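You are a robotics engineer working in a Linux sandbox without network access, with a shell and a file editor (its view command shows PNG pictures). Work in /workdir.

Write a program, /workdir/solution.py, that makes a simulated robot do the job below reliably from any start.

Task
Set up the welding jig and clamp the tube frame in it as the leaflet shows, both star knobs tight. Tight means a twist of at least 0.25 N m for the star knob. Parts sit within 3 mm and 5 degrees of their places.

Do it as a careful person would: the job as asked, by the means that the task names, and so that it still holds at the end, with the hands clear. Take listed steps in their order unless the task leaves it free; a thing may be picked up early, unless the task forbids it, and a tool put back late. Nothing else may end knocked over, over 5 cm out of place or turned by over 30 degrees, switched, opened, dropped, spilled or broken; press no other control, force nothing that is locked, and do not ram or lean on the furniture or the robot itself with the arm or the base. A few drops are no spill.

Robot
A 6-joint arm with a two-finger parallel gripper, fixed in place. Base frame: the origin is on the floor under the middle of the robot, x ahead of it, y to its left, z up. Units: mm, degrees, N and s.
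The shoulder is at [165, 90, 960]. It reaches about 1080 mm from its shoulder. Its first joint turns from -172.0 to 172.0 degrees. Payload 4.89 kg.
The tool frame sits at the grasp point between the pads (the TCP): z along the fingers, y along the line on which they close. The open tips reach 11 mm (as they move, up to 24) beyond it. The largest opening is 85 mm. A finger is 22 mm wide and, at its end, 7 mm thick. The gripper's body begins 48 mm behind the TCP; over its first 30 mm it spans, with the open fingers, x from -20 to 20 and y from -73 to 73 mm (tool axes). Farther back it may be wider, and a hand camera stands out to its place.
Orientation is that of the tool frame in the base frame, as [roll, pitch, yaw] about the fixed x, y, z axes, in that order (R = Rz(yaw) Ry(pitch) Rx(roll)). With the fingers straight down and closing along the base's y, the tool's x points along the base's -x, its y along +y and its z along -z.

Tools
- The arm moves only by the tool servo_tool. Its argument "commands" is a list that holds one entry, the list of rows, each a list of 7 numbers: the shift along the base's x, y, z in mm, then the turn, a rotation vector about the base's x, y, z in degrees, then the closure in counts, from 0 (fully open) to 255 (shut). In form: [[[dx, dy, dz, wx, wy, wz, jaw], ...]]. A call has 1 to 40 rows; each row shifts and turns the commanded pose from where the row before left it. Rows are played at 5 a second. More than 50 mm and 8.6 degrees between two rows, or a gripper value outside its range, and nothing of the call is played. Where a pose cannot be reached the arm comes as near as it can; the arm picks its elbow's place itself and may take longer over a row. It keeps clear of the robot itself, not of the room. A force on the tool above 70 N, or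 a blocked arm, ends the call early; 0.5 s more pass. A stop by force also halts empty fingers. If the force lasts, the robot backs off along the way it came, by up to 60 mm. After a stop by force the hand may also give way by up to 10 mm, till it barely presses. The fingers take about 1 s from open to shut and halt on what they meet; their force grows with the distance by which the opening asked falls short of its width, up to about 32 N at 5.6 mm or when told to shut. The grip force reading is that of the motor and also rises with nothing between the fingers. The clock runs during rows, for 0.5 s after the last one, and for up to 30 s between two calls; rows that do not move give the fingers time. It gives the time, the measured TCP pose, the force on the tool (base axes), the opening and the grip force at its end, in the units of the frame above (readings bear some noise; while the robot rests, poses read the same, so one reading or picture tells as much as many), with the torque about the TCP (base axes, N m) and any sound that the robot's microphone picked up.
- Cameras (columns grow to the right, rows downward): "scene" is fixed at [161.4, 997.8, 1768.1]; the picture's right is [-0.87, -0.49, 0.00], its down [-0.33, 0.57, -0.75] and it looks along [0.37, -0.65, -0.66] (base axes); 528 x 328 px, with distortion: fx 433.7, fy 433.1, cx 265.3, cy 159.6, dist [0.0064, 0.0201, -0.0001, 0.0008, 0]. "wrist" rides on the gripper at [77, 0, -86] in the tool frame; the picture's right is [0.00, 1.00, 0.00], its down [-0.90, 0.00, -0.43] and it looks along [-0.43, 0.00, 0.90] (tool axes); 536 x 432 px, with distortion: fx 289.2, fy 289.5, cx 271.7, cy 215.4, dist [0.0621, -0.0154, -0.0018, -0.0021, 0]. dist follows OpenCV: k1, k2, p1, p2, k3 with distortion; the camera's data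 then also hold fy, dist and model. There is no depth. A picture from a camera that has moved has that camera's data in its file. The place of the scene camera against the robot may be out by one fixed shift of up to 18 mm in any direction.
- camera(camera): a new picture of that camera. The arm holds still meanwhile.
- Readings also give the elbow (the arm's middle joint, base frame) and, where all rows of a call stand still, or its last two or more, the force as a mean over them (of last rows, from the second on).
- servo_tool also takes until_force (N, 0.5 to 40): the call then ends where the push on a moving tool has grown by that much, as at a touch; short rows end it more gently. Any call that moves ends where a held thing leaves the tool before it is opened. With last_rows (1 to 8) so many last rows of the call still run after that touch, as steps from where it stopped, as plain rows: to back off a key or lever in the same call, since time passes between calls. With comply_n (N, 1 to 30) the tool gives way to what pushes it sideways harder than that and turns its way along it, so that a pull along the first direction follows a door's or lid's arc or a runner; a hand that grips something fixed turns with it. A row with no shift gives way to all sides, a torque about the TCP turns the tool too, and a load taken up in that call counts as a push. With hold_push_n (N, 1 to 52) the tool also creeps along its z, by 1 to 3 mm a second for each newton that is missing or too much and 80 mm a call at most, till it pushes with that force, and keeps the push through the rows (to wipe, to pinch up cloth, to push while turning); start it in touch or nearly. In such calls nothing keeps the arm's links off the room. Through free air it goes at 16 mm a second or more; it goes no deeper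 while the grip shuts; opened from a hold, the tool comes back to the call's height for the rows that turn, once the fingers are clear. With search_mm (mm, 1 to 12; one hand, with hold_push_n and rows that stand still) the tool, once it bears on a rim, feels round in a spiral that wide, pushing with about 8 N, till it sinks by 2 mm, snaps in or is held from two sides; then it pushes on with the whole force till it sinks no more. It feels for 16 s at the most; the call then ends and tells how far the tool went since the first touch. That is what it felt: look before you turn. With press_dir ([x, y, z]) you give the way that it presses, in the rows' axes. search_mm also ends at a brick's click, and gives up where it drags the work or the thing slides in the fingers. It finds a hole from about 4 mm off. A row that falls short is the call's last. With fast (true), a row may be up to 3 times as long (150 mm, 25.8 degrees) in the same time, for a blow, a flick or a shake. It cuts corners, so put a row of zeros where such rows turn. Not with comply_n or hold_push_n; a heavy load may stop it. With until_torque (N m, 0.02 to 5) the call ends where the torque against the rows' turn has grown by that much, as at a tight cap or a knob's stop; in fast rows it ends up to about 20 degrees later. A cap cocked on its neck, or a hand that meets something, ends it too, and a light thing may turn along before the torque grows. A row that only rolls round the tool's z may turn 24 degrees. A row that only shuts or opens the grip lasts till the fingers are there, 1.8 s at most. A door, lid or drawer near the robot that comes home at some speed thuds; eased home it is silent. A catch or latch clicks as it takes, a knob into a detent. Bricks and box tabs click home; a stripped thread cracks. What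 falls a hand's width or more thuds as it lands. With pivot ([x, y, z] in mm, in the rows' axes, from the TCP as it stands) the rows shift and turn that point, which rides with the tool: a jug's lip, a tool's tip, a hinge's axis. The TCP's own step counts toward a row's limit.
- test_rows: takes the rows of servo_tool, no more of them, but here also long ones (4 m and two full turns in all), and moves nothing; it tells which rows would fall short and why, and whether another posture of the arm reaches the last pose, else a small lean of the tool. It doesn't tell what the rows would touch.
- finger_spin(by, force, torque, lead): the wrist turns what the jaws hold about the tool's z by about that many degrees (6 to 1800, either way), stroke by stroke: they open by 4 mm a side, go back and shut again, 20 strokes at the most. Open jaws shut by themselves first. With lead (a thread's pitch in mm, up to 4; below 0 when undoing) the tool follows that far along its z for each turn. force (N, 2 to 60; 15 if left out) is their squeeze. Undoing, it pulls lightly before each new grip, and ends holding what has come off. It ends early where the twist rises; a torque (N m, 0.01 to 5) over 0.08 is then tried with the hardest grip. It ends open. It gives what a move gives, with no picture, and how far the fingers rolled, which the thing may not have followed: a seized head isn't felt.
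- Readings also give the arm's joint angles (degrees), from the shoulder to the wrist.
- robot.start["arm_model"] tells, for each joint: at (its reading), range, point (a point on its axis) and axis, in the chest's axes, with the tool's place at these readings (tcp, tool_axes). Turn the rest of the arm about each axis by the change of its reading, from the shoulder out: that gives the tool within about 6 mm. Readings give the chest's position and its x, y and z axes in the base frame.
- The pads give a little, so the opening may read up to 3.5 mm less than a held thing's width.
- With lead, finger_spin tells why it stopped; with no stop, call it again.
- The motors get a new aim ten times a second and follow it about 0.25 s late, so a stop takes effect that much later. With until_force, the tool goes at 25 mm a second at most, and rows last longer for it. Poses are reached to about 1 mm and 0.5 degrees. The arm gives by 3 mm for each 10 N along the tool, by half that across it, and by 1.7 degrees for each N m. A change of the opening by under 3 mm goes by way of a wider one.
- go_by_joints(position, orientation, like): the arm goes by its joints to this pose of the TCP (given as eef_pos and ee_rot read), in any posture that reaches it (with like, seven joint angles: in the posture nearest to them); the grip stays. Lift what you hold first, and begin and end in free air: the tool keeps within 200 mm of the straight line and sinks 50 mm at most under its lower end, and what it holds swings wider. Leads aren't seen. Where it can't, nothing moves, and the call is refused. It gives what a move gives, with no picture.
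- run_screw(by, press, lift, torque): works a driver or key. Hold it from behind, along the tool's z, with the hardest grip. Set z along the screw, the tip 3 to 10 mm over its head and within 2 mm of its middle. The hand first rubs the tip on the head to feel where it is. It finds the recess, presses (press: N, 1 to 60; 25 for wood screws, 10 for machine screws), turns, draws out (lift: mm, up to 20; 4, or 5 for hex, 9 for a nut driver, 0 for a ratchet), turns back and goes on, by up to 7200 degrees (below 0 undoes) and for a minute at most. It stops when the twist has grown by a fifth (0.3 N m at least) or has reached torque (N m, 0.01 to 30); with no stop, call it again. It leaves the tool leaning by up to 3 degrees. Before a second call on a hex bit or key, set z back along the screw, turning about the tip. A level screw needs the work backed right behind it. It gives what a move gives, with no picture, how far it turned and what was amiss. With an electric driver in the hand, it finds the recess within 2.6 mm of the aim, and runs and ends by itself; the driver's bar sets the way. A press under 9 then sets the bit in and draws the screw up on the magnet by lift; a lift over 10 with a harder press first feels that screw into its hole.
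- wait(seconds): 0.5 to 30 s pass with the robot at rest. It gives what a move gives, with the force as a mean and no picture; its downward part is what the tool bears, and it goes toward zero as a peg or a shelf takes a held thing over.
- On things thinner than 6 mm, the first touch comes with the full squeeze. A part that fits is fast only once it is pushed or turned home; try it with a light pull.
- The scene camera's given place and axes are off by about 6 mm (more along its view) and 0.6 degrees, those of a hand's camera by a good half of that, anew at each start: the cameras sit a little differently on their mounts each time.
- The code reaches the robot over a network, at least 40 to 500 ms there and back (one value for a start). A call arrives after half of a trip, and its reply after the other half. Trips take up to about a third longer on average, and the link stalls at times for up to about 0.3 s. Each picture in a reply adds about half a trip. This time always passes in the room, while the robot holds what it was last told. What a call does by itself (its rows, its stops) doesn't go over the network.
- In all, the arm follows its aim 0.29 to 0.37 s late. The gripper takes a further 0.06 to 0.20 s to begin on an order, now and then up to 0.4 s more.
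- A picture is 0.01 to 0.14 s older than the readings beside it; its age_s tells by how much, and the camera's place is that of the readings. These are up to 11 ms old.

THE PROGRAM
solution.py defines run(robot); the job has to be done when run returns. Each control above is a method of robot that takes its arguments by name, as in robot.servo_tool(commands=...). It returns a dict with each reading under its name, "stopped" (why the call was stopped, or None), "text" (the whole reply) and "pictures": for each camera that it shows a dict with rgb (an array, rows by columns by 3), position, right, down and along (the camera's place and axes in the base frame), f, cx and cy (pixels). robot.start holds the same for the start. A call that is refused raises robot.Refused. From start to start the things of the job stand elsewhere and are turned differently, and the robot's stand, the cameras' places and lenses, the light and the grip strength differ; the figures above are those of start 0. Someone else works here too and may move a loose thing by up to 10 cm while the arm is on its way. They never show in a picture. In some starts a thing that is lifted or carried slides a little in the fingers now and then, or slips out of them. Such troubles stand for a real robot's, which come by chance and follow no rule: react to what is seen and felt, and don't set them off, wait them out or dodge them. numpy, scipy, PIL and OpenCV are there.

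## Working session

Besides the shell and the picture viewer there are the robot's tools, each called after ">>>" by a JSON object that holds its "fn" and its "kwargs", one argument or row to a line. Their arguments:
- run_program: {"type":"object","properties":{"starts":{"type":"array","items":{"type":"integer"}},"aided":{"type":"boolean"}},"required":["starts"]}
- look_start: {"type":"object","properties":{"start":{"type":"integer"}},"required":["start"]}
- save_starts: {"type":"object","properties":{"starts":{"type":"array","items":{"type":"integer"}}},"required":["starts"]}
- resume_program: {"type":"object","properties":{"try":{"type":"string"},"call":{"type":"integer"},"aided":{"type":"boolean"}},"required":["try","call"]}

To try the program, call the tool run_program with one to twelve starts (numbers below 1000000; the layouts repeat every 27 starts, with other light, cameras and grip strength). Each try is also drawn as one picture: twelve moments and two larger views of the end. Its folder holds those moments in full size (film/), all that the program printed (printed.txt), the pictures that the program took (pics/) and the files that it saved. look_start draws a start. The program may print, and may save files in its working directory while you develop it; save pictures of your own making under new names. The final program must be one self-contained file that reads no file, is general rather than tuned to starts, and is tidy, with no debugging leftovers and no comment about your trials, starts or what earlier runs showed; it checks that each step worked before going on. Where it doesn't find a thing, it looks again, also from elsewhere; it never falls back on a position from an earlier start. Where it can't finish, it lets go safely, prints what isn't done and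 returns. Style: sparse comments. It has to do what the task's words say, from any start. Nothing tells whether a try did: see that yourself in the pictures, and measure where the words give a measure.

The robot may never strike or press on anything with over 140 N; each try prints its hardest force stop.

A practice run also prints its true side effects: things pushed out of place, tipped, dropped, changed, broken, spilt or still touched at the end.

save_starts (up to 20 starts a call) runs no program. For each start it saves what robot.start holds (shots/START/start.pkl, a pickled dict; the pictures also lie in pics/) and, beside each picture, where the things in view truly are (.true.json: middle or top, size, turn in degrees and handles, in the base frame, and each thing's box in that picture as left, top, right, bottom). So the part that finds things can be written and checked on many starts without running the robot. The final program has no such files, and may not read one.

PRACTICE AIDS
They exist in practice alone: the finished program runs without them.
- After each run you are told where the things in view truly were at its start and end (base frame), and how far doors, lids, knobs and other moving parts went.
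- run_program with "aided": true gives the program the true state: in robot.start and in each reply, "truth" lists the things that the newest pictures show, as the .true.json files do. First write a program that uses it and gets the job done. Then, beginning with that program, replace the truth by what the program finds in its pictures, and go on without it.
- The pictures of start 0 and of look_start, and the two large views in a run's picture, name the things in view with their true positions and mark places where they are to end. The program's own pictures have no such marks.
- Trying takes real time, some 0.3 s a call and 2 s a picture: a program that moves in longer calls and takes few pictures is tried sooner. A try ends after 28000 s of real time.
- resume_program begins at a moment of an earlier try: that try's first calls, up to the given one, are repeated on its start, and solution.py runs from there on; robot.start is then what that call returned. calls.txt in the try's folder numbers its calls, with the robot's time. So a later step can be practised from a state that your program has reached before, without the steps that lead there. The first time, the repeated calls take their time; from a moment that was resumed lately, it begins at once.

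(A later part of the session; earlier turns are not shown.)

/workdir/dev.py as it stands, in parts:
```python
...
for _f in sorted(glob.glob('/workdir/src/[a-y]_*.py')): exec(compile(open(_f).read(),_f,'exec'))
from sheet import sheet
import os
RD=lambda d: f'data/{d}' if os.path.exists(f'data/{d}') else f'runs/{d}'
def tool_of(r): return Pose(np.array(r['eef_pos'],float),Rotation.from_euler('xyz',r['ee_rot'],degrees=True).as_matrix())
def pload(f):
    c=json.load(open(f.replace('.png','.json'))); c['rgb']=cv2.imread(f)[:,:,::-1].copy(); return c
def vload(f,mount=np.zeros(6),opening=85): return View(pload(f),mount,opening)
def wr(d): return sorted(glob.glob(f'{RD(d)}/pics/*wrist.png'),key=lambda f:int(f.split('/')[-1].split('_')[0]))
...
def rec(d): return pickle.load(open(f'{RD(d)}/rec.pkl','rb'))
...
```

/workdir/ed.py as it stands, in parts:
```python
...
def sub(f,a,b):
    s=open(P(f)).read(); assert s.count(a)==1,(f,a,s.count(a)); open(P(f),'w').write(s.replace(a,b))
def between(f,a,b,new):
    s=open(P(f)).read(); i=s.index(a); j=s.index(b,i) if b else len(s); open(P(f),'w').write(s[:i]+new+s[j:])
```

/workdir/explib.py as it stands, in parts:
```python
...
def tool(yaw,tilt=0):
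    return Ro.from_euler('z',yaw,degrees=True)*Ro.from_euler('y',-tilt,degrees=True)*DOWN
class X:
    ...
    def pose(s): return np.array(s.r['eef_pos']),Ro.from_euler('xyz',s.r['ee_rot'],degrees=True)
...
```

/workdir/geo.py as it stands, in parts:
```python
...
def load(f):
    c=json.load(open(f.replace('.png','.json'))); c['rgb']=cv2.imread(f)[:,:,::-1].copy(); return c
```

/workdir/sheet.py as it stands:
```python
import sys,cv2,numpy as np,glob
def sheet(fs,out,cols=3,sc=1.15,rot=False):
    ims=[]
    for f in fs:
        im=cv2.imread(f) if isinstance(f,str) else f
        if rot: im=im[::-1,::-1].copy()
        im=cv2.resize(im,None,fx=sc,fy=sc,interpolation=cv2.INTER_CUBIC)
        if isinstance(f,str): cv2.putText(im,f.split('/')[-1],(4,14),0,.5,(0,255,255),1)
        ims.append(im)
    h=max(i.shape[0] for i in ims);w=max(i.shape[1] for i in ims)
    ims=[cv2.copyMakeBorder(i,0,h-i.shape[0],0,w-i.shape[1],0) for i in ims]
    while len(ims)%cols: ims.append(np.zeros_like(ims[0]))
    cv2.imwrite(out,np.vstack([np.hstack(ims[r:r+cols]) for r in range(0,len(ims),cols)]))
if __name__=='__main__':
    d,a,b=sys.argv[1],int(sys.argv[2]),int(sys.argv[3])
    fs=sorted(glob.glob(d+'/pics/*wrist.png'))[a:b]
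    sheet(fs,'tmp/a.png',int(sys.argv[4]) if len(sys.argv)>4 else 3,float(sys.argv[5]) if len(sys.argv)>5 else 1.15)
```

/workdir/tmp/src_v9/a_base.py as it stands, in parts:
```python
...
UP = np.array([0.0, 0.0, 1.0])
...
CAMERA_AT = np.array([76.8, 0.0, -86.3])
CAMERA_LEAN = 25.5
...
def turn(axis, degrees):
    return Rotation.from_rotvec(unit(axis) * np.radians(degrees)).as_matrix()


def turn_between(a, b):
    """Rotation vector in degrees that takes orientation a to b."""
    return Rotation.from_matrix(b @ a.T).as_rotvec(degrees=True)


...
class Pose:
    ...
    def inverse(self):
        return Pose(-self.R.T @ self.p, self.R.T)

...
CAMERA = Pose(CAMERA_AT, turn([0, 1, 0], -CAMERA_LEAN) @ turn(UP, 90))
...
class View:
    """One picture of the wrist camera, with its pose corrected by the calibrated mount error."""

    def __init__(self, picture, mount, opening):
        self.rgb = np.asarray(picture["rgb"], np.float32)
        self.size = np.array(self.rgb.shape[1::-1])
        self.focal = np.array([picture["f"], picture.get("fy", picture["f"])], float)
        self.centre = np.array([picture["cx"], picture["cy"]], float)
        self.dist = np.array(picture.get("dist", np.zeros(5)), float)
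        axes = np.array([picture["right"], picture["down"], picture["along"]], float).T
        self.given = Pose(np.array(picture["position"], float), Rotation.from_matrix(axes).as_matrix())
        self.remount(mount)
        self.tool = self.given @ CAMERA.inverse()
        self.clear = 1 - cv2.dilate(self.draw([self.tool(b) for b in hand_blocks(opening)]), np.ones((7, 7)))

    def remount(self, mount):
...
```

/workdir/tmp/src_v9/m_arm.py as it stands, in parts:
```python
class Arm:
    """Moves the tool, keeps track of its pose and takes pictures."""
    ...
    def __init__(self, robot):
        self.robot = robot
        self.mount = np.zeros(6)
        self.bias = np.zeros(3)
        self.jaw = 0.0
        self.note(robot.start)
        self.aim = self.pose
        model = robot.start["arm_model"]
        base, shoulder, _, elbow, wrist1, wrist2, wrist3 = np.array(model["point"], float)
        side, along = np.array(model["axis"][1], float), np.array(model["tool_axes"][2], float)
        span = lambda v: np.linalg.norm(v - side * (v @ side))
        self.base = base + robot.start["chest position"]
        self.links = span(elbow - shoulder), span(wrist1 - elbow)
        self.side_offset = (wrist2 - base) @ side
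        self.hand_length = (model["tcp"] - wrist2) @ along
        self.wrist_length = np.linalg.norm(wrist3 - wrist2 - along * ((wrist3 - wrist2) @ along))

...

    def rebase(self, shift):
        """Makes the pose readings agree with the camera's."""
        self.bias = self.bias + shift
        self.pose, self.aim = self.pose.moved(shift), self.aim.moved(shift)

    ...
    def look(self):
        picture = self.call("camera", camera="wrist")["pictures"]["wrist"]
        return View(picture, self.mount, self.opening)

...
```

```bash
cd /workdir && cat > t71.py <<'E'
from dev import *
import sys
for d in sorted(glob.glob('runs/02[34]_start*')):
    d=d[5:]; R=rec(d)
    if not R['states']: continue
    st=R['states'][min(R['states'])]
    cams=[i for i,c in enumerate(R['calls']) if c[0]=='camera']; fs=wr(d)[1:]
    D=[]
    for i,f in list(zip(cams,fs))[:60]:
        c=json.load(open(f.replace('.png','.json')))
        g=Pose(np.array(c['position']),Rotation.from_matrix(np.array([c['right'],c['down'],c['along']]).T).as_matrix())@CAMERA.inverse()
        D.append(g.p-R['calls'][i-1][2]['eef_pos'])
    D=np.array(D)
    print(d,np.round(st['bias'],1),np.median(D,0).round(1),np.percentile(np.abs(D-np.median(D,0)).max(1),[50,90,100]).round(1),np.round(st['jig'][0],1))
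    if '139' in d: print(D[:12].round(1).tolist()); print(R['calls'][cams[7]][2].keys())
E
python t71.py; awk '$1>=10 && $1<=20' runs/024_start139/log.txt | cut -c1-250;  awk '$1>=570 && $1<=606' runs/024_start153/log.txt | cut -c1-200
```

```text
023_start136 [ 0.4 -0.1  0.4] [ 0.2 -0.5  0.2] [0.2 0.4 0.5] [ 550.5 -200.9  772.5]
023_start137 [-0.1 -0.9  0.2] [-0.  -0.6  0.1] [0.2 0.3 0.5] [ 7.501e+02 -5.000e-01  7.723e+02]
023_start138 [ 0.   0.5 -0.1] [0.  0.6 0. ] [0.2 0.4 1. ] [ 749.9 -149.3  772.1]
023_start139 [ 2.8  0.7 -1.8] [ 0.6  0.1 -3.3] [0.6 2.4 2.8] [649.3 199.9 772.3]
[[0.9, -0.3, -3.0], [0.4, 0.0, -3.4], [-1.5, -0.9, -3.3], [0.7, -2.7, -2.2], [0.3, -0.2, -3.5], [-0.2, 2.9, -1.9], [-1.8, 0.7, -3.1], [2.8, 0.7, -1.8], [2.5, 0.2, -1.7], [0.9, -0.0, -3.4], [0.7, -0.0, -3.1], [1.6, 1.0, -2.9]]
dict_keys(['stopped', 'text', 'taken'])
023_start140 [0.7 0.  0. ] [0.5 0.1 0.1] [0.2 0.4 0.8] [750.5 -49.9 772.1]
023_start141 [ 0.3 -0.6  0.1] [ 0.1 -0.5  0.1] [0.2 0.4 0.7] [ 601.2 -248.2  772.3]
023_start142 [-0.7 -0.3  0.3] [-0.5 -0.1  0. ] [0.2 0.3 0.5] [458.9 388.7 772.3]
023_start143 [0.5 0.5 0.2] [0.4 0.5 0.2] [0.3 0.4 0.5] [750.3 -99.6 772.3]
023_start144 [-0.3  0.  -0.1] [-0.6  0.   0.1] [0.2 0.4 0.5] [ 749.3 -100.1  772.5]
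023_start145 [-1.2 -0.6 -2. ] [-2.1 -0.2 -1.1] [0.9 2.7 5.1] [750.4 -50.7 772.5]
023_start146 [-0.1 -0.4  0.2] [-0.1 -0.3  0.1] [0.2 0.4 1.2] [ 750.1 -100.6  772.4]
024_start139 [ 2.6  0.7 -1.7] [ 0.5  0.2 -3.3] [0.8 2.1 3. ] [649.3 199.8 772.3]
[[1.1, -0.2, -3.1], [0.5, -0.1, -3.3], [-1.4, -0.9, -3.3], [0.7, -2.8, -2.0], [0.3, -0.1, -3.7], [-0.2, 3.1, -2.1], [-1.5, 0.7, -3.2], [2.6, 0.7, -1.7], [2.5, 0.2, -1.7], [0.8, 0.2, -3.5], [0.6, -0.1, -3.1], [1.8, 0.9, -2.9]]
dict_keys(['stopped', 'text', 'taken'])
024_start145 [-1.1  0.  -2.6] [-2.2 -0.3 -1.2] [0.9 2.9 5.2] [750.3 -50.8 772.5]
024_start147 [ 1.2 -0.3 -0.4] [ 0.6 -0.3 -0.5] [0.3 0.6 0.7] [800.4  49.5 772.1]
024_start148 [ 0.7 -0.1 -0.2] [ 0.4 -0.2  0. ] [0.2 0.4 1. ] [700.1 -50.  772.4]
024_start149 [ 0.3 -0.3  0.2] [ 0.3 -0.4  0.1] [0.2 0.4 0.4] [700.5  49.4 772. ]
024_start150 [ 0.  -0.6  0. ] [ 0.1 -0.5  0.1] [0.2 0.4 0.4] [388.7 530.  772. ]
024_start151 [-0.3 -0.4  0.4] [-0.2 -0.4  0.1] [0.3 0.5 0.7] [ 6.999e+02 -5.000e-01  7.721e+02]
024_start152 [ 0.4 -0.6  0.3] [ 0.4 -0.5  0.1] [0.2 0.4 0.6] [750.5 -50.4 772.6]
024_start153 [-0.3  0.3  0.3] [-0.5  0.4  0.1] [0.2 0.4 0.6] [6.494e+02 3.000e-01 7.724e+02]
024_start154 [0.1 0.7 0.1] [0.1 0.7 0.2] [0.2 0.4 0.6] [7.001e+02 4.000e-01 7.724e+02]
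024_start155 [ 0.5  0.  -0. ] [ 0.4 -0.1 -0. ] [0.2 0.4 0.6] [ 7.503e+02 -1.000e-01  7.721e+02]
024_start156 [0.2 0.5 0.2] [0.1 0.5 0.1] [0.2 0.4 0.5] [ 601.2 -247.3  772.2]
10 cam
11 servo n11 d[16.8, 48.0, 29.5] j0  -> t16 [640.3, 249.7, 892.2] [-179.9, 29.5, -101.4] F[0.4, -1.0, 0.4] M[0.03, 0.02, -0.02] o85.2 
12 cam
13 servo n10 d[45.8, 72.3, -6.1] j0  -> t19 [685.6, 322.5, 885.9] [180.0, -5.3, -31.3] F[0.4, -0.5, 0.3] M[0.04, 0.01, -0.01] o85.2 
14 cam
15 servo n19 d[-151.2, -151.7, 93.0] j0  -> t24 [533.6, 169.0, 979.2] [179.6, 34.6, -172.0] F[-0.7, 0.8, -0.2] M[0.01, 0.04, -0.01] o85.2 
16 cam
17 servo n4 d[162.6, 29.2, 65.0] j0  -> t27 [693.6, 198.1, 1042.9] [-180.0, 29.7, 179.9] F[-0.3, 0.1, 0.8] M[0.01, -0.02, -0.01] o85.2 
18 wait n0 d[0.0, 0.0, 0.0] j0 seconds=1.0 -> t29 [693.6, 197.9, 1042.9] [179.9, 29.9, 179.9] F[-0.3, -0.4, -0.3] M[0.0, -0.03, 0.01] o85.2 
19 cam
20 servo n5 d[81.9, -1.9, -11.3] j0  -> t30 [778.7, 198.0, 1032.5] [-179.9, -1.6, -172.5] F[0.4, -0.5, 0.0] M[0.0, -0.01, -0.02] o85.2 
570 cam
570 < observe []
570 > grip bridge clamp@[752.9, -445.9, 746.4]q0.98 plan(c0.4 t0,0 w25 o39,33)
571 servo n3 d[-0.5, 0.1, -0.1] j137  -> t1115 [753.2, -446.1, 841.0] [-179.9, 0.1, 121.5] F[-0.2, 0.2, 0.6] M[-0.02, 0.0, -0.01] o39.6 
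572 servo n16 d[-0.0, -0.0, -75.2] j137 until_force=6 -> t1119 [753.3, -446.4, 766.1] [-179.9, 0.1, 121.5] F[0.1, -0.6, 1.2] M[-0.01, 0.0, -0.02] o39.6 
573 servo n2 d[0.0, 0.0, 0.0] j253  -> t1120 [753.6, -445.7, 766.2] [-180.0, 0.2, 122.0] F[-0.1, 0.1, -0.8] M[-0.15, -0.16, 0.0] o24.9 
573 < grip True
573 < take plan(c0.4 t0,0 w25 o39,33)
573 > insert plan(c0.4 t0,0 w25 o39,33)
573 > aim_load plan(c0.4 t0,0 w25 o39,33)
574 servo n28 d[-103.7, 396.4, 106.5] j253  -> t1127 [649.8, -48.6, 876.1] [179.6, -0.1, -179.9] F[0.5, -0.9, -3.8] M[0.07, -0.21, 0.0] o24.9 
575 wait n0 d[0.0, 0.0, 0.0] j0 seconds=1.0 -> t1129 [650.0, -48.6, 876.0] [179.9, 0.0, -179.9] F[-0.5, 0.2, -3.9] M[-0.04, -0.24, 0.01] o24.9 
576 cam
576 < seat_in_fingers [1.0, 0.0, 26.1]
576 < jig_offset [0.06, 0.12, 0.0]
576 < aim_load [650.4, -49.6, 823.5]
576 > tap_in [650.4, -49.6, 823.5]
576 > lower [650.4, -49.6, 823.5] 32 12
577 servo n2 d[0.8, -0.6, -19.1] j253 until_force=8 -> t1131 [650.3, -49.2, 855.7] [179.9, -0.1, -179.9] F[0.1, -0.5, -2.7] M[0.01, -0.25, -0.05] o24.9 
578 servo n2 d[0.4, -0.6, -0.5] j253  -> t1132 [650.9, -50.7, 854.6] [179.9, 0.0, -179.9] F[0.0, 0.6, -4.3] M[-0.02, -0.22, 0.04] o24.9 
579 servo n2 d[-0.2, 0.9, 0.6] j253  -> t1133 [651.0, -49.1, 855.6] [179.9, 0.0, -179.9] F[0.5, 0.4, -3.4] M[0.0, -0.22, 0.01] o24.9 
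580 servo n2 d[-0.3, -0.7, -0.4] j253  -> t1134 [650.3, -50.1, 854.2] [179.9, 0.0, -179.9] F[0.1, 0.4, -3.1] M[0.0, -0.21, 0.02] o24.9 
581 servo n2 d[0.4, 0.3, 1.0] j253  -> t1136 [652.1, -50.1, 855.5] [-179.7, 0.1, -179.9] F[-0.8, 0.3, -3.2] M[0.01, -0.23, 0.03] o24.9 
582 servo n18 d[-1.4, 0.3, -44.3] j253 until_force=8 -> t1137 [652.2, -50.0, 852.9] [-179.7, 0.1, 180.0] F[0.2, -0.6, -2.4] M[-0.01, -0.22, 0.0] o24.9 stopped in row 4: the force on the tool changed b
582 < lower 29.70
582 < tap_in 29.70
582 > feel_in [650.4, -49.6, 823.5]
583 servo n3 d[0.0, 0.0, 0.0] j253 hold_push_n=10 search_mm=4 press_dir=[0, 0, -1] -> t1154 [650.6, -50.9, 853.0] [-179.9, 0.1, 179.7] F[-2.0, -2.4, 5.7] M[-0.02, -0.19, -0.03] o24.9  "time: 1154.4\ne
584 servo n17 d[0.0, 0.0, -41.8] j253 until_force=8 -> t1156 [650.5, -50.8, 853.1] [179.9, 0.0, 179.8] F[0.3, -0.7, -1.1] M[0.0, -0.21, -0.01] o24.9 stopped in row 3: the force on the tool changed by 
584 < feel_in 29.90
585 servo n5 d[0.2, 1.0, 20.1] j253  -> t1158 [650.7, -49.3, 872.6] [-179.7, 0.1, 179.8] F[0.7, -0.5, -3.4] M[0.0, -0.21, -0.02] o24.9 
585 > aim_load plan(c0.4 t0,0 w25 o39,33)
586 servo n3 d[-1.0, -0.4, -0.3] j253  -> t1159 [649.6, -49.5, 872.2] [-179.9, 0.0, -179.7] F[-0.6, 0.7, -3.6] M[0.0, -0.24, -0.01] o24.9 
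587 cam
587 < seat_in_fingers [2.0, -0.0, 26.1]
587 < jig_offset [0.17, 0.3, 0.0]
587 < aim_load [651.6, -49.4, 823.5]
587 > tap_in [651.6, -49.4, 823.5]
587 > lower [651.6, -49.4, 823.5] 32 12
588 servo n2 d[2.2, 0.1, -17.2] j253 until_force=8 -> t1161 [651.2, -49.8, 854.8] [-179.9, 0.0, -179.7] F[-0.1, -0.4, -4.1] M[0.0, -0.24, 0.0] o24.9 
589 servo n2 d[0.7, 0.1, 0.4] j253  -> t1162 [652.3, -50.3, 855.8] [179.8, 0.0, 179.8] F[-0.1, -0.6, -4.3] M[0.01, -0.23, 0.02] o24.9 
590 servo n2 d[-0.4, 0.6, -0.6] j253  -> t1163 [652.0, -49.2, 854.7] [-179.8, 0.0, 179.8] F[-0.7, 1.3, -4.0] M[0.0, -0.24, -0.02] o24.9 
591 servo n2 d[-0.1, -0.5, 0.5] j253  -> t1164 [652.3, -48.9, 855.9] [-179.8, 0.1, 179.8] F[0.0, 1.0, -3.7] M[0.02, -0.22, -0.01] o24.9 
592 servo n2 d[-0.4, -0.8, -0.7] j253  -> t1166 [651.8, -49.9, 854.7] [179.7, -0.1, -179.7] F[-1.1, -0.2, -4.1] M[0.02, -0.19, -0.02] o24.9 
593 servo n18 d[0.1, 0.2, -43.5] j253 until_force=8 -> t1167 [652.1, -50.1, 852.9] [179.7, -0.1, -179.7] F[-0.2, 0.1, -2.4] M[-0.01, -0.22, -0.02] o24.9 stopped in row 4: the force on the tool changed
593 < lower 29.70
593 < tap_in 29.70
593 > feel_in [651.6, -49.4, 823.5]
594 servo n3 d[0.0, 0.0, 0.0] j253 hold_push_n=10 search_mm=4 press_dir=[0, 0, -1] -> t1185 [650.6, -50.2, 852.8] [179.8, -0.2, -179.9] F[-1.0, 0.0, 3.0] M[0.01, -0.2, -0.05] o24.9  "time: 1184.6\neef
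595 servo n17 d[0.0, 0.0, -41.6] j253 until_force=8 -> t1186 [650.6, -50.1, 852.8] [179.8, -0.2, -179.8] F[0.6, 0.3, -2.2] M[-0.01, -0.25, 0.03] o24.9 stopped in row 3: the force on the tool changed b
595 < feel_in 29.60
596 servo n5 d[1.3, 0.4, 20.4] j253  -> t1188 [651.8, -48.7, 873.3] [-179.8, -0.1, -179.8] F[0.5, 0.2, -4.2] M[-0.01, -0.23, 0.04] o24.9 
596 > aim_load plan(c0.4 t0,0 w25 o39,33)
597 servo n3 d[-2.2, -0.8, -0.7] j253  -> t1189 [650.0, -49.7, 872.9] [179.9, 0.2, 179.7] F[-0.2, -0.8, -3.9] M[0.0, -0.2, -0.01] o24.9 
598 cam
598 < seat_in_fingers [1.0, 0.0, 26.1]
598 < jig_offset [-0.11, 0.08, 0.0]
598 < aim_load [650.2, -49.6, 823.5]
598 > tap_in [650.2, -49.6, 823.5]
598 > lower [650.2, -49.6, 823.5] 32 12
599 servo n2 d[0.7, -0.1, -17.5] j253 until_force=8 -> t1191 [650.4, -49.5, 855.0] [179.9, 0.2, 179.7] F[-0.5, -1.1, -3.7] M[0.02, -0.21, 0.0] o24.9 
600 servo n2 d[0.1, -0.4, 0.2] j253  -> t1192 [650.7, -49.5, 854.8] [-179.9, -0.2, -179.8] F[0.5, 0.5, -2.5] M[0.0, -0.23, 0.01] o24.9 
601 servo n2 d[-0.2, -0.4, 0.4] j253  -> t1194 [650.4, -50.0, 855.4] [-179.9, -0.2, -179.8] F[0.2, 0.8, -2.7] M[-0.02, -0.21, 0.02] o24.9 
602 servo n2 d[0.1, 0.1, -0.2] j253  -> t1195 [650.5, -50.0, 855.2] [-179.9, 0.2, 179.7] F[0.2, 0.1, -3.8] M[-0.02, -0.23, 0.02] o24.9 
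603 servo n2 d[0.0, 0.1, 0.0] j253  -> t1196 [650.7, -50.0, 855.1] [179.8, 0.1, -179.8] F[0.0, 0.6, -4.0] M[0.02, -0.18, -0.01] o24.9 
604 servo n18 d[-0.2, 0.1, -43.9] j253 until_force=8 -> t1197 [650.3, -49.5, 852.8] [179.8, 0.1, -179.8] F[-0.7, 0.2, -3.9] M[0.01, -0.23, 0.0] o24.9 stopped in row 4: the force on the tool changed by
604 < lower 29.60
604 < tap_in 29.60
604 > feel_in [650.2, -49.6, 823.5]
605 servo n3 d[0.0, 0.0, 0.0] j253 hold_push_n=10 search_mm=4 press_dir=[0, 0, -1] -> t1215 [649.4, -50.2, 852.6] [-179.9, 0.0, -180.0] F[1.1, -3.4, 6.5] M[-0.07, -0.2, 0.01] o24.9  "time: 1214.8\neef
606 servo n17 d[0.0, 0.0, -41.4] j253 until_force=8 -> t1216 [649.3, -50.3, 852.6] [179.9, -0.2, -179.9] F[1.0, -0.5, -1.4] M[-0.02, -0.18, 0.01] o24.9 stopped in row 4: the force on the tool changed 
606 < feel_in 29.40
```

```bash
cd /workdir && cat > t72.py <<'E'
from dev import *
import sys
for d in sorted(glob.glob('runs/02[1234]_start*')):
    d=d[5:]; R=rec(d)
    if not R['states']: continue
    st=R['states'][min(R['states'])]
    cams=[i for i,c in enumerate(R['calls']) if c[0]=='camera']; fs=wr(d)[1:]
    G=[];T=[]
    for i,f in list(zip(cams,fs))[:100]:
        c=json.load(open(f.replace('.png','.json')))
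        G.append(Pose(np.array(c['position']),Rotation.from_matrix(np.array([c['right'],c['down'],c['along']]).T).as_matrix())); T.append(tool_of(R['calls'][i-1][2]))
    out=[]
    for sl in (slice(1,8),slice(0,100)):
        A=np.vstack([np.c_[t.R,np.eye(3)] for t in T[sl]]+[np.c_[np.zeros((3,3)),np.diag([.3,.3,1.5])]]); b=np.concatenate([g.p-t.p for g,t in zip(G[sl],T[sl])]+[np.zeros(3)])
        x=np.linalg.lstsq(A,b,rcond=None)[0]
        rot=np.mean([turn_between(CAMERA.R,t.R.T@g.R) for g,t in zip(G[sl],T[sl])],0)
        out+=[(x[:3]-CAMERA_AT).round(1).tolist(),x[3:].round(1).tolist(),round(float(np.std(A@x-b)),2)]
    print(d[9:],*out,rot.round(2).tolist(),np.round(st['mount'][:3],0).tolist())
E
python t72.py | sed 's/, /,/g'; grep -n "CAMERA\b\|CAMERA_AT\|\.tool\b" src/*.py | grep -v "grip.tool" | cut -c1-170
```

```text
112 [0.1,0.0,0.0] [0.5,-0.3,0.0] 0.14 [0.1,-0.0,0.1] [0.5,-0.2,0.1] 0.2 [0.01,0.03,0.01] [-1.0,2.0,-3.0]
113 [0.1,-0.0,0.0] [-0.1,0.5,0.1] 0.12 [0.0,-0.0,0.1] [-0.2,0.5,0.2] 0.18 [0.0,0.03,0.05] [-2.0,3.0,-1.0]
114 [0.0,0.0,-0.0] [0.3,-0.3,-0.0] 0.16 [0.0,-0.0,0.0] [0.4,-0.2,0.1] 0.17 [0.0,0.01,-0.03] [2.0,-1.0,5.0]
115 [-0.1,0.1,0.1] [0.1,0.4,-0.0] 0.22 [0.0,-0.0,-0.0] [0.1,0.4,0.0] 0.19 [0.01,-0.01,-0.04] [-0.0,-5.0,3.0]
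116 [-0.1,-0.0,-0.0] [0.6,0.0,0.1] 0.2 [-0.0,0.0,0.1] [0.5,0.1,0.2] 0.19 [-0.01,-0.03,0.04] [-1.0,-1.0,-1.0]
117 [-0.1,-0.0,0.0] [0.2,0.6,0.1] 0.25 [0.0,-0.0,0.1] [0.3,0.4,0.2] 0.21 [-0.04,0.07,-0.03] [3.0,-1.0,4.0]
118 [0.0,-0.0,-0.1] [-0.6,-0.1,0.1] 0.21 [0.0,-0.0,-0.1] [-0.5,-0.0,0.0] 0.21 [-0.02,-0.04,-0.08] [2.0,-2.0,-4.0]
119 [-0.0,0.1,-0.1] [-0.3,-0.4,0.1] 0.13 [0.0,0.0,0.1] [-0.3,-0.4,0.1] 0.17 [0.0,0.01,-0.04] [-0.0,2.0,4.0]
120 [0.2,-0.1,0.2] [-0.4,0.1,0.2] 0.21 [0.0,0.0,0.1] [-0.4,0.0,0.1] 0.22 [0.04,-0.0,-0.06] [3.0,2.0,1.0]
121 [-0.1,-0.1,0.0] [-0.4,-0.1,0.0] 0.12 [-0.0,-0.0,-0.0] [-0.4,-0.1,-0.0] 0.18 [0.04,0.09,0.06] [-3.0,-0.0,-6.0]
122 [-0.0,0.1,-0.1] [-0.2,0.5,0.1] 0.18 [0.0,-0.0,-0.0] [-0.2,0.5,0.1] 0.18 [0.0,0.01,-0.13] [1.0,1.0,-2.0]
123 [0.0,-0.0,0.0] [-0.3,-0.1,0.1] 0.12 [0.0,-0.0,0.0] [-0.4,-0.2,0.1] 0.17 [0.02,-0.03,0.01] [3.0,-2.0,2.0]
124 [0.0,-0.1,-0.1] [0.4,0.4,0.1] 0.12 [-0.0,-0.0,-0.0] [0.4,0.4,0.1] 0.2 [0.03,0.02,0.09] [-3.0,-1.0,-3.0]
125 [-0.0,-0.1,-0.1] [-0.2,-0.5,0.0] 0.22 [-0.0,0.0,-0.0] [-0.1,-0.6,0.1] 0.18 [0.04,0.04,-0.02] [3.0,0.0,5.0]
126 [0.0,-0.0,-0.0] [0.3,0.2,0.1] 0.17 [0.0,0.0,0.0] [0.5,0.3,0.2] 0.18 [-0.0,-0.05,0.0] [0.0,-0.0,-1.0]
127 [-0.2,0.0,0.0] [0.0,0.5,-0.1] 0.18 [-0.0,0.0,0.0] [0.0,0.5,0.1] 0.19 [-0.03,0.02,0.02] [1.0,-1.0,4.0]
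128 [0.0,-0.0,0.0] [-0.2,-0.1,0.0] 0.11 [0.0,0.0,-0.0] [-0.3,-0.2,0.0] 0.17 [-0.06,0.0,0.01] [-2.0,-1.0,-1.0]
129 [-0.1,-0.0,0.1] [0.5,-0.1,0.1] 0.16 [-0.0,0.0,0.1] [0.5,-0.1,0.2] 0.22 [-0.01,0.01,-0.03] [1.0,0.0,5.0]
130 [0.1,-0.1,0.0] [-0.5,-0.2,0.1] 0.2 [0.0,0.0,0.1] [-0.5,-0.1,0.2] 0.2 [0.02,0.02,0.11] [1.0,-3.0,-4.0]
131 [0.0,0.1,0.3] [0.4,0.2,0.1] 0.2 [0.0,-0.0,0.0] [0.4,0.2,0.1] 0.23 [-0.02,0.02,-0.02] [-2.0,-1.0,-0.0]
132 [-0.0,-0.0,-0.1] [0.0,0.6,0.1] 0.13 [0.0,-0.0,-0.0] [-0.1,0.6,0.1] 0.2 [-0.02,-0.03,0.04] [-1.0,-0.0,-2.0]
133 [-0.1,-0.1,0.0] [-0.4,0.6,0.0] 0.15 [-0.0,-0.0,0.1] [-0.3,0.4,0.1] 0.17 [-0.02,-0.02,0.04] [1.0,-0.0,2.0]
134 [0.0,0.0,-0.1] [-0.4,-0.2,0.1] 0.14 [-0.0,0.0,-0.1] [-0.5,-0.2,0.1] 0.2 [0.04,0.01,0.04] [2.0,3.0,-1.0]
135 [-0.0,0.0,-0.0] [0.6,-0.3,0.1] 0.18 [0.0,0.0,0.1] [0.5,-0.3,0.2] 0.2 [0.03,-0.05,-0.02] [-1.0,3.0,5.0]
136 [0.0,-0.0,-0.2] [0.2,-0.6,0.0] 0.16 [0.0,-0.0,0.1] [0.1,-0.5,0.2] 0.18 [-0.0,-0.04,-0.12] [2.0,-1.0,-2.0]
137 [-0.1,-0.0,0.0] [-0.2,-0.6,0.0] 0.12 [-0.0,0.0,0.1] [-0.1,-0.5,0.2] 0.16 [-0.02,-0.04,0.02] [0.0,0.0,-4.0]
138 [-0.0,-0.0,-0.1] [0.0,0.6,0.1] 0.13 [0.0,-0.0,-0.0] [0.1,0.6,0.1] 0.19 [-0.0,0.05,0.02] [-1.0,-0.0,-4.0]
139 [-1.6,-0.0,3.3] [-0.7,0.1,0.1] 0.18 [-1.6,-0.0,3.4] [-0.6,0.0,0.2] 0.18 [0.01,0.04,-0.0] [3.0,-0.0,-12.0]
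140 [0.1,0.1,0.0] [0.5,0.0,0.1] 0.17 [0.0,0.0,-0.0] [0.5,0.1,0.1] 0.19 [-0.0,0.01,-0.05] [0.0,-4.0,-1.0]
141 [-0.0,0.0,0.2] [0.1,-0.5,0.2] 0.18 [0.1,0.0,0.1] [0.2,-0.5,0.1] 0.22 [0.05,-0.02,-0.04] [-2.0,3.0,-1.0]
142 [-0.1,-0.0,0.1] [-0.6,0.1,0.0] 0.14 [-0.0,-0.0,0.0] [-0.5,0.0,0.1] 0.16 [0.03,0.04,0.03] [1.0,-2.0,3.0]
143 [-0.1,0.1,0.0] [0.4,0.6,0.1] 0.18 [-0.0,0.0,0.0] [0.3,0.5,0.1] 0.23 [0.02,0.0,0.02] [-2.0,-3.0,7.0]
144 [-0.0,-0.0,0.0] [-0.7,-0.0,0.1] 0.2 [0.0,-0.0,0.1] [-0.6,0.0,0.3] 0.19 [0.01,0.02,-0.04] [1.0,1.0,-4.0]
145 [2.6,-0.0,1.2] [0.2,-0.6,0.1] 0.17 [2.7,0.0,1.3] [0.1,-0.6,0.2] 0.19 [0.01,-0.03,-0.03] [2.0,7.0,-0.0]
146 [0.1,0.1,-0.0] [-0.2,-0.5,0.1] 0.16 [0.0,0.0,0.1] [-0.2,-0.5,0.1] 0.21 [-0.01,-0.03,-0.08] [2.0,1.0,-3.0]
139 [-1.6,-0.1,3.3] [-0.6,0.1,0.1] 0.14 [-1.6,-0.0,3.4] [-0.6,0.1,0.2] 0.17 [0.02,0.04,-0.0] [3.0,-0.0,-12.0]
145 [2.8,0.0,1.3] [0.3,-0.6,0.1] 0.2 [2.7,0.0,1.4] [0.2,-0.6,0.2] 0.2 [0.0,-0.03,-0.03] [2.0,7.0,-0.0]
147 [-0.3,-0.1,0.7] [0.4,-0.1,0.1] 0.21 [-0.2,-0.0,0.7] [0.4,-0.2,0.2] 0.2 [0.05,0.01,0.02] [-2.0,1.0,-9.0]
148 [-0.0,0.1,0.0] [0.4,-0.2,0.1] 0.23 [-0.0,0.0,0.0] [0.5,-0.3,0.1] 0.2 [-0.03,0.07,0.04] [-7.0,1.0,0.0]
149 [0.0,-0.0,-0.0] [0.3,-0.4,-0.0] 0.1 [0.1,-0.0,-0.1] [0.3,-0.4,-0.0] 0.17 [0.02,-0.03,-0.02] [-4.0,-1.0,4.0]
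150 [-0.1,0.1,-0.1] [0.1,-0.6,0.0] 0.15 [-0.0,-0.0,-0.1] [0.1,-0.6,0.1] 0.18 [-0.04,0.02,0.01] [2.0,3.0,0.0]
151 [-0.1,0.0,0.2] [-0.4,-0.4,0.1] 0.19 [0.0,0.0,0.1] [-0.3,-0.3,0.2] 0.22 [0.02,-0.03,0.09] [4.0,0.0,-4.0]
152 [0.0,0.0,0.0] [0.3,-0.5,0.1] 0.21 [0.0,0.0,0.1] [0.4,-0.5,0.2] 0.2 [-0.02,-0.02,-0.02] [-1.0,-4.0,-2.0]
153 [-0.1,0.0,-0.1] [-0.4,0.3,0.1] 0.16 [0.0,0.1,0.0] [-0.5,0.4,0.2] 0.2 [0.03,0.04,-0.03] [-2.0,-1.0,-0.0]
154 [-0.0,0.1,0.0] [0.1,0.5,0.1] 0.16 [-0.0,0.0,0.1] [0.1,0.6,0.2] 0.18 [0.03,0.0,-0.09] [-2.0,-0.0,4.0]
155 [-0.0,-0.0,-0.0] [0.6,-0.1,0.0] 0.16 [-0.0,-0.0,-0.1] [0.5,-0.1,-0.0] 0.19 [0.01,0.05,-0.03] [-1.0,4.0,3.0]
156 [-0.1,0.1,-0.1] [0.0,0.4,-0.0] 0.17 [0.0,0.0,-0.0] [0.1,0.5,0.1] 0.21 [0.05,-0.02,-0.04] [0.0,0.0,-2.0]
src/a_base.py:16:CAMERA_AT = np.array([76.8, 0.0, -86.3])
src/a_base.py:109:CAMERA = Pose(CAMERA_AT, turn([0, 1, 0], -CAMERA_LEAN) @ turn(UP, 90))
src/a_base.py:142:        self.tool = self.given @ CAMERA.inverse()
src/a_base.py:143:        self.clear = 1 - cv2.dilate(self.draw([self.tool(b) for b in hand_blocks(opening)]), np.ones((7, 7)))
src/f_match.py:29:    x, y, z = view.tool.R.T
src/f_match.py:32:    unmoved, moved = (Thing(held.kind, view.tool @ held.pose) for _ in range(2))
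src/f_match.py:36:    return view.tool.inverse() @ (moved if slid else unmoved).pose
src/m_arm.py:169:    return Pose(target - distance * sight - axes @ CAMERA_AT, axes)
src/o_survey.py:36:            arm.rebase(views[-1].tool.p - arm.pose.p)
```

```bash
cd /workdir && python - <<'E'
from ed import *
sub('a_base.py','''    """One picture of the wrist camera, with its pose corrected by the calibrated mount error."""

    def __init__(self, picture, mount, opening):
''','''    """One picture of the wrist camera, with its pose corrected by the calibrated mount error.

    camera is its given pose in the tool's frame, and reading the tool's pose as the arm last told it.
    """

    def __init__(self, picture, mount, opening, camera, reading):
''')
sub('a_base.py','        self.tool = self.given @ CAMERA.inverse()\n','        self.tool, self.reading = self.given @ camera.inverse(), reading\n')
sub('a_base.py','''CAMERA = Pose(CAMERA_AT, turn([0, 1, 0], -CAMERA_LEAN) @ turn(UP, 90))


''','')
sub('m_arm.py','''        self.mount = np.zeros(6)
''','''        self.camera = Pose(CAMERA_AT, turn(Y, -CAMERA_LEAN) @ turn(UP, 90))
        self.mount = np.zeros(6)
''')
between('m_arm.py','    def rebase(','        self.bias = self.bias + shift','''    def rebase(self, views):
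        """Fits the camera's given place on the hand to these pictures, and makes the pose readings agree with the camera's."""
        def misfit(x):
            return np.concatenate([view.reading(x[:3]) + x[3:] - view.given.p for view in views] + [x[3:] * (0.3, 0.3, 1.5)])

        place, shift = least_squares(misfit, np.r_[self.camera.p, 0, 0, 0], loss="soft_l1", f_scale=0.4).x.reshape(2, 3)
        self.camera = Pose(place, Rotation.from_matrix([view.reading.R.T @ view.given.R for view in views]).mean().as_matrix())
''')
sub('m_arm.py','View(picture, self.mount, self.opening)','View(picture, self.mount, self.opening, self.camera, self.pose)')
sub('o_survey.py','arm.rebase(views[-1].tool.p - arm.pose.p)','arm.rebase(views)')
sub('dev.py','return View(pload(f),mount,opening)','return View(pload(f),mount,opening,CAMERA,None)')
sub('dev.py','from sheet import sheet\n','from sheet import sheet\nCAMERA=Pose(CAMERA_AT, turn(Y, -CAMERA_LEAN) @ turn(UP, 90))\n')
E
cat > t73.py <<'E'
from dev import *
import types
for d in ['024_start139','024_start145','024_start147','024_start150','024_start156','023_start136']:
    R=rec(d); cams=[i for i,c in enumerate(R['calls']) if c[0]=='camera']; fs=wr(d)[1:]
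    arm=Arm(types.SimpleNamespace(start=R['start']))
    V=[View(pload(f),arm.mount,85,arm.camera,tool_of(R['calls'][i-1][2])) for i,f in list(zip(cams,fs))[1:8]]
    arm.rebase(V); print(d,(arm.camera.p-CAMERA_AT).round(2),turn_between(CAMERA.R,arm.camera.R).round(2),arm.bias.round(2))
E
python t73.py; python build.py && python lint.py solution.py | grep -v "unused local"; python build.py dev
```

```text
024_start139 [-1.59 -0.08  3.32] [ 0.01  0.01 -0.02] [-0.6   0.08  0.1 ]
024_start145 [2.82 0.02 1.32] [ 0.01  0.01 -0.01] [ 0.25 -0.59  0.1 ]
024_start147 [-0.27 -0.12  0.67] [0.02 0.02 0.02] [ 0.43 -0.15  0.06]
024_start150 [-0.07  0.09 -0.16] [-0.02  0.02  0.02] [ 0.13 -0.56  0.01]
024_start156 [-0.07  0.06 -0.06] [ 0.02 -0.   -0.05] [ 0.03  0.45 -0.  ]
023_start136 [ 0.03 -0.03 -0.15] [ 0.02 -0.   -0.13] [ 0.19 -0.55  0.02]
UNDEFINED self top 471
lines 2136
```

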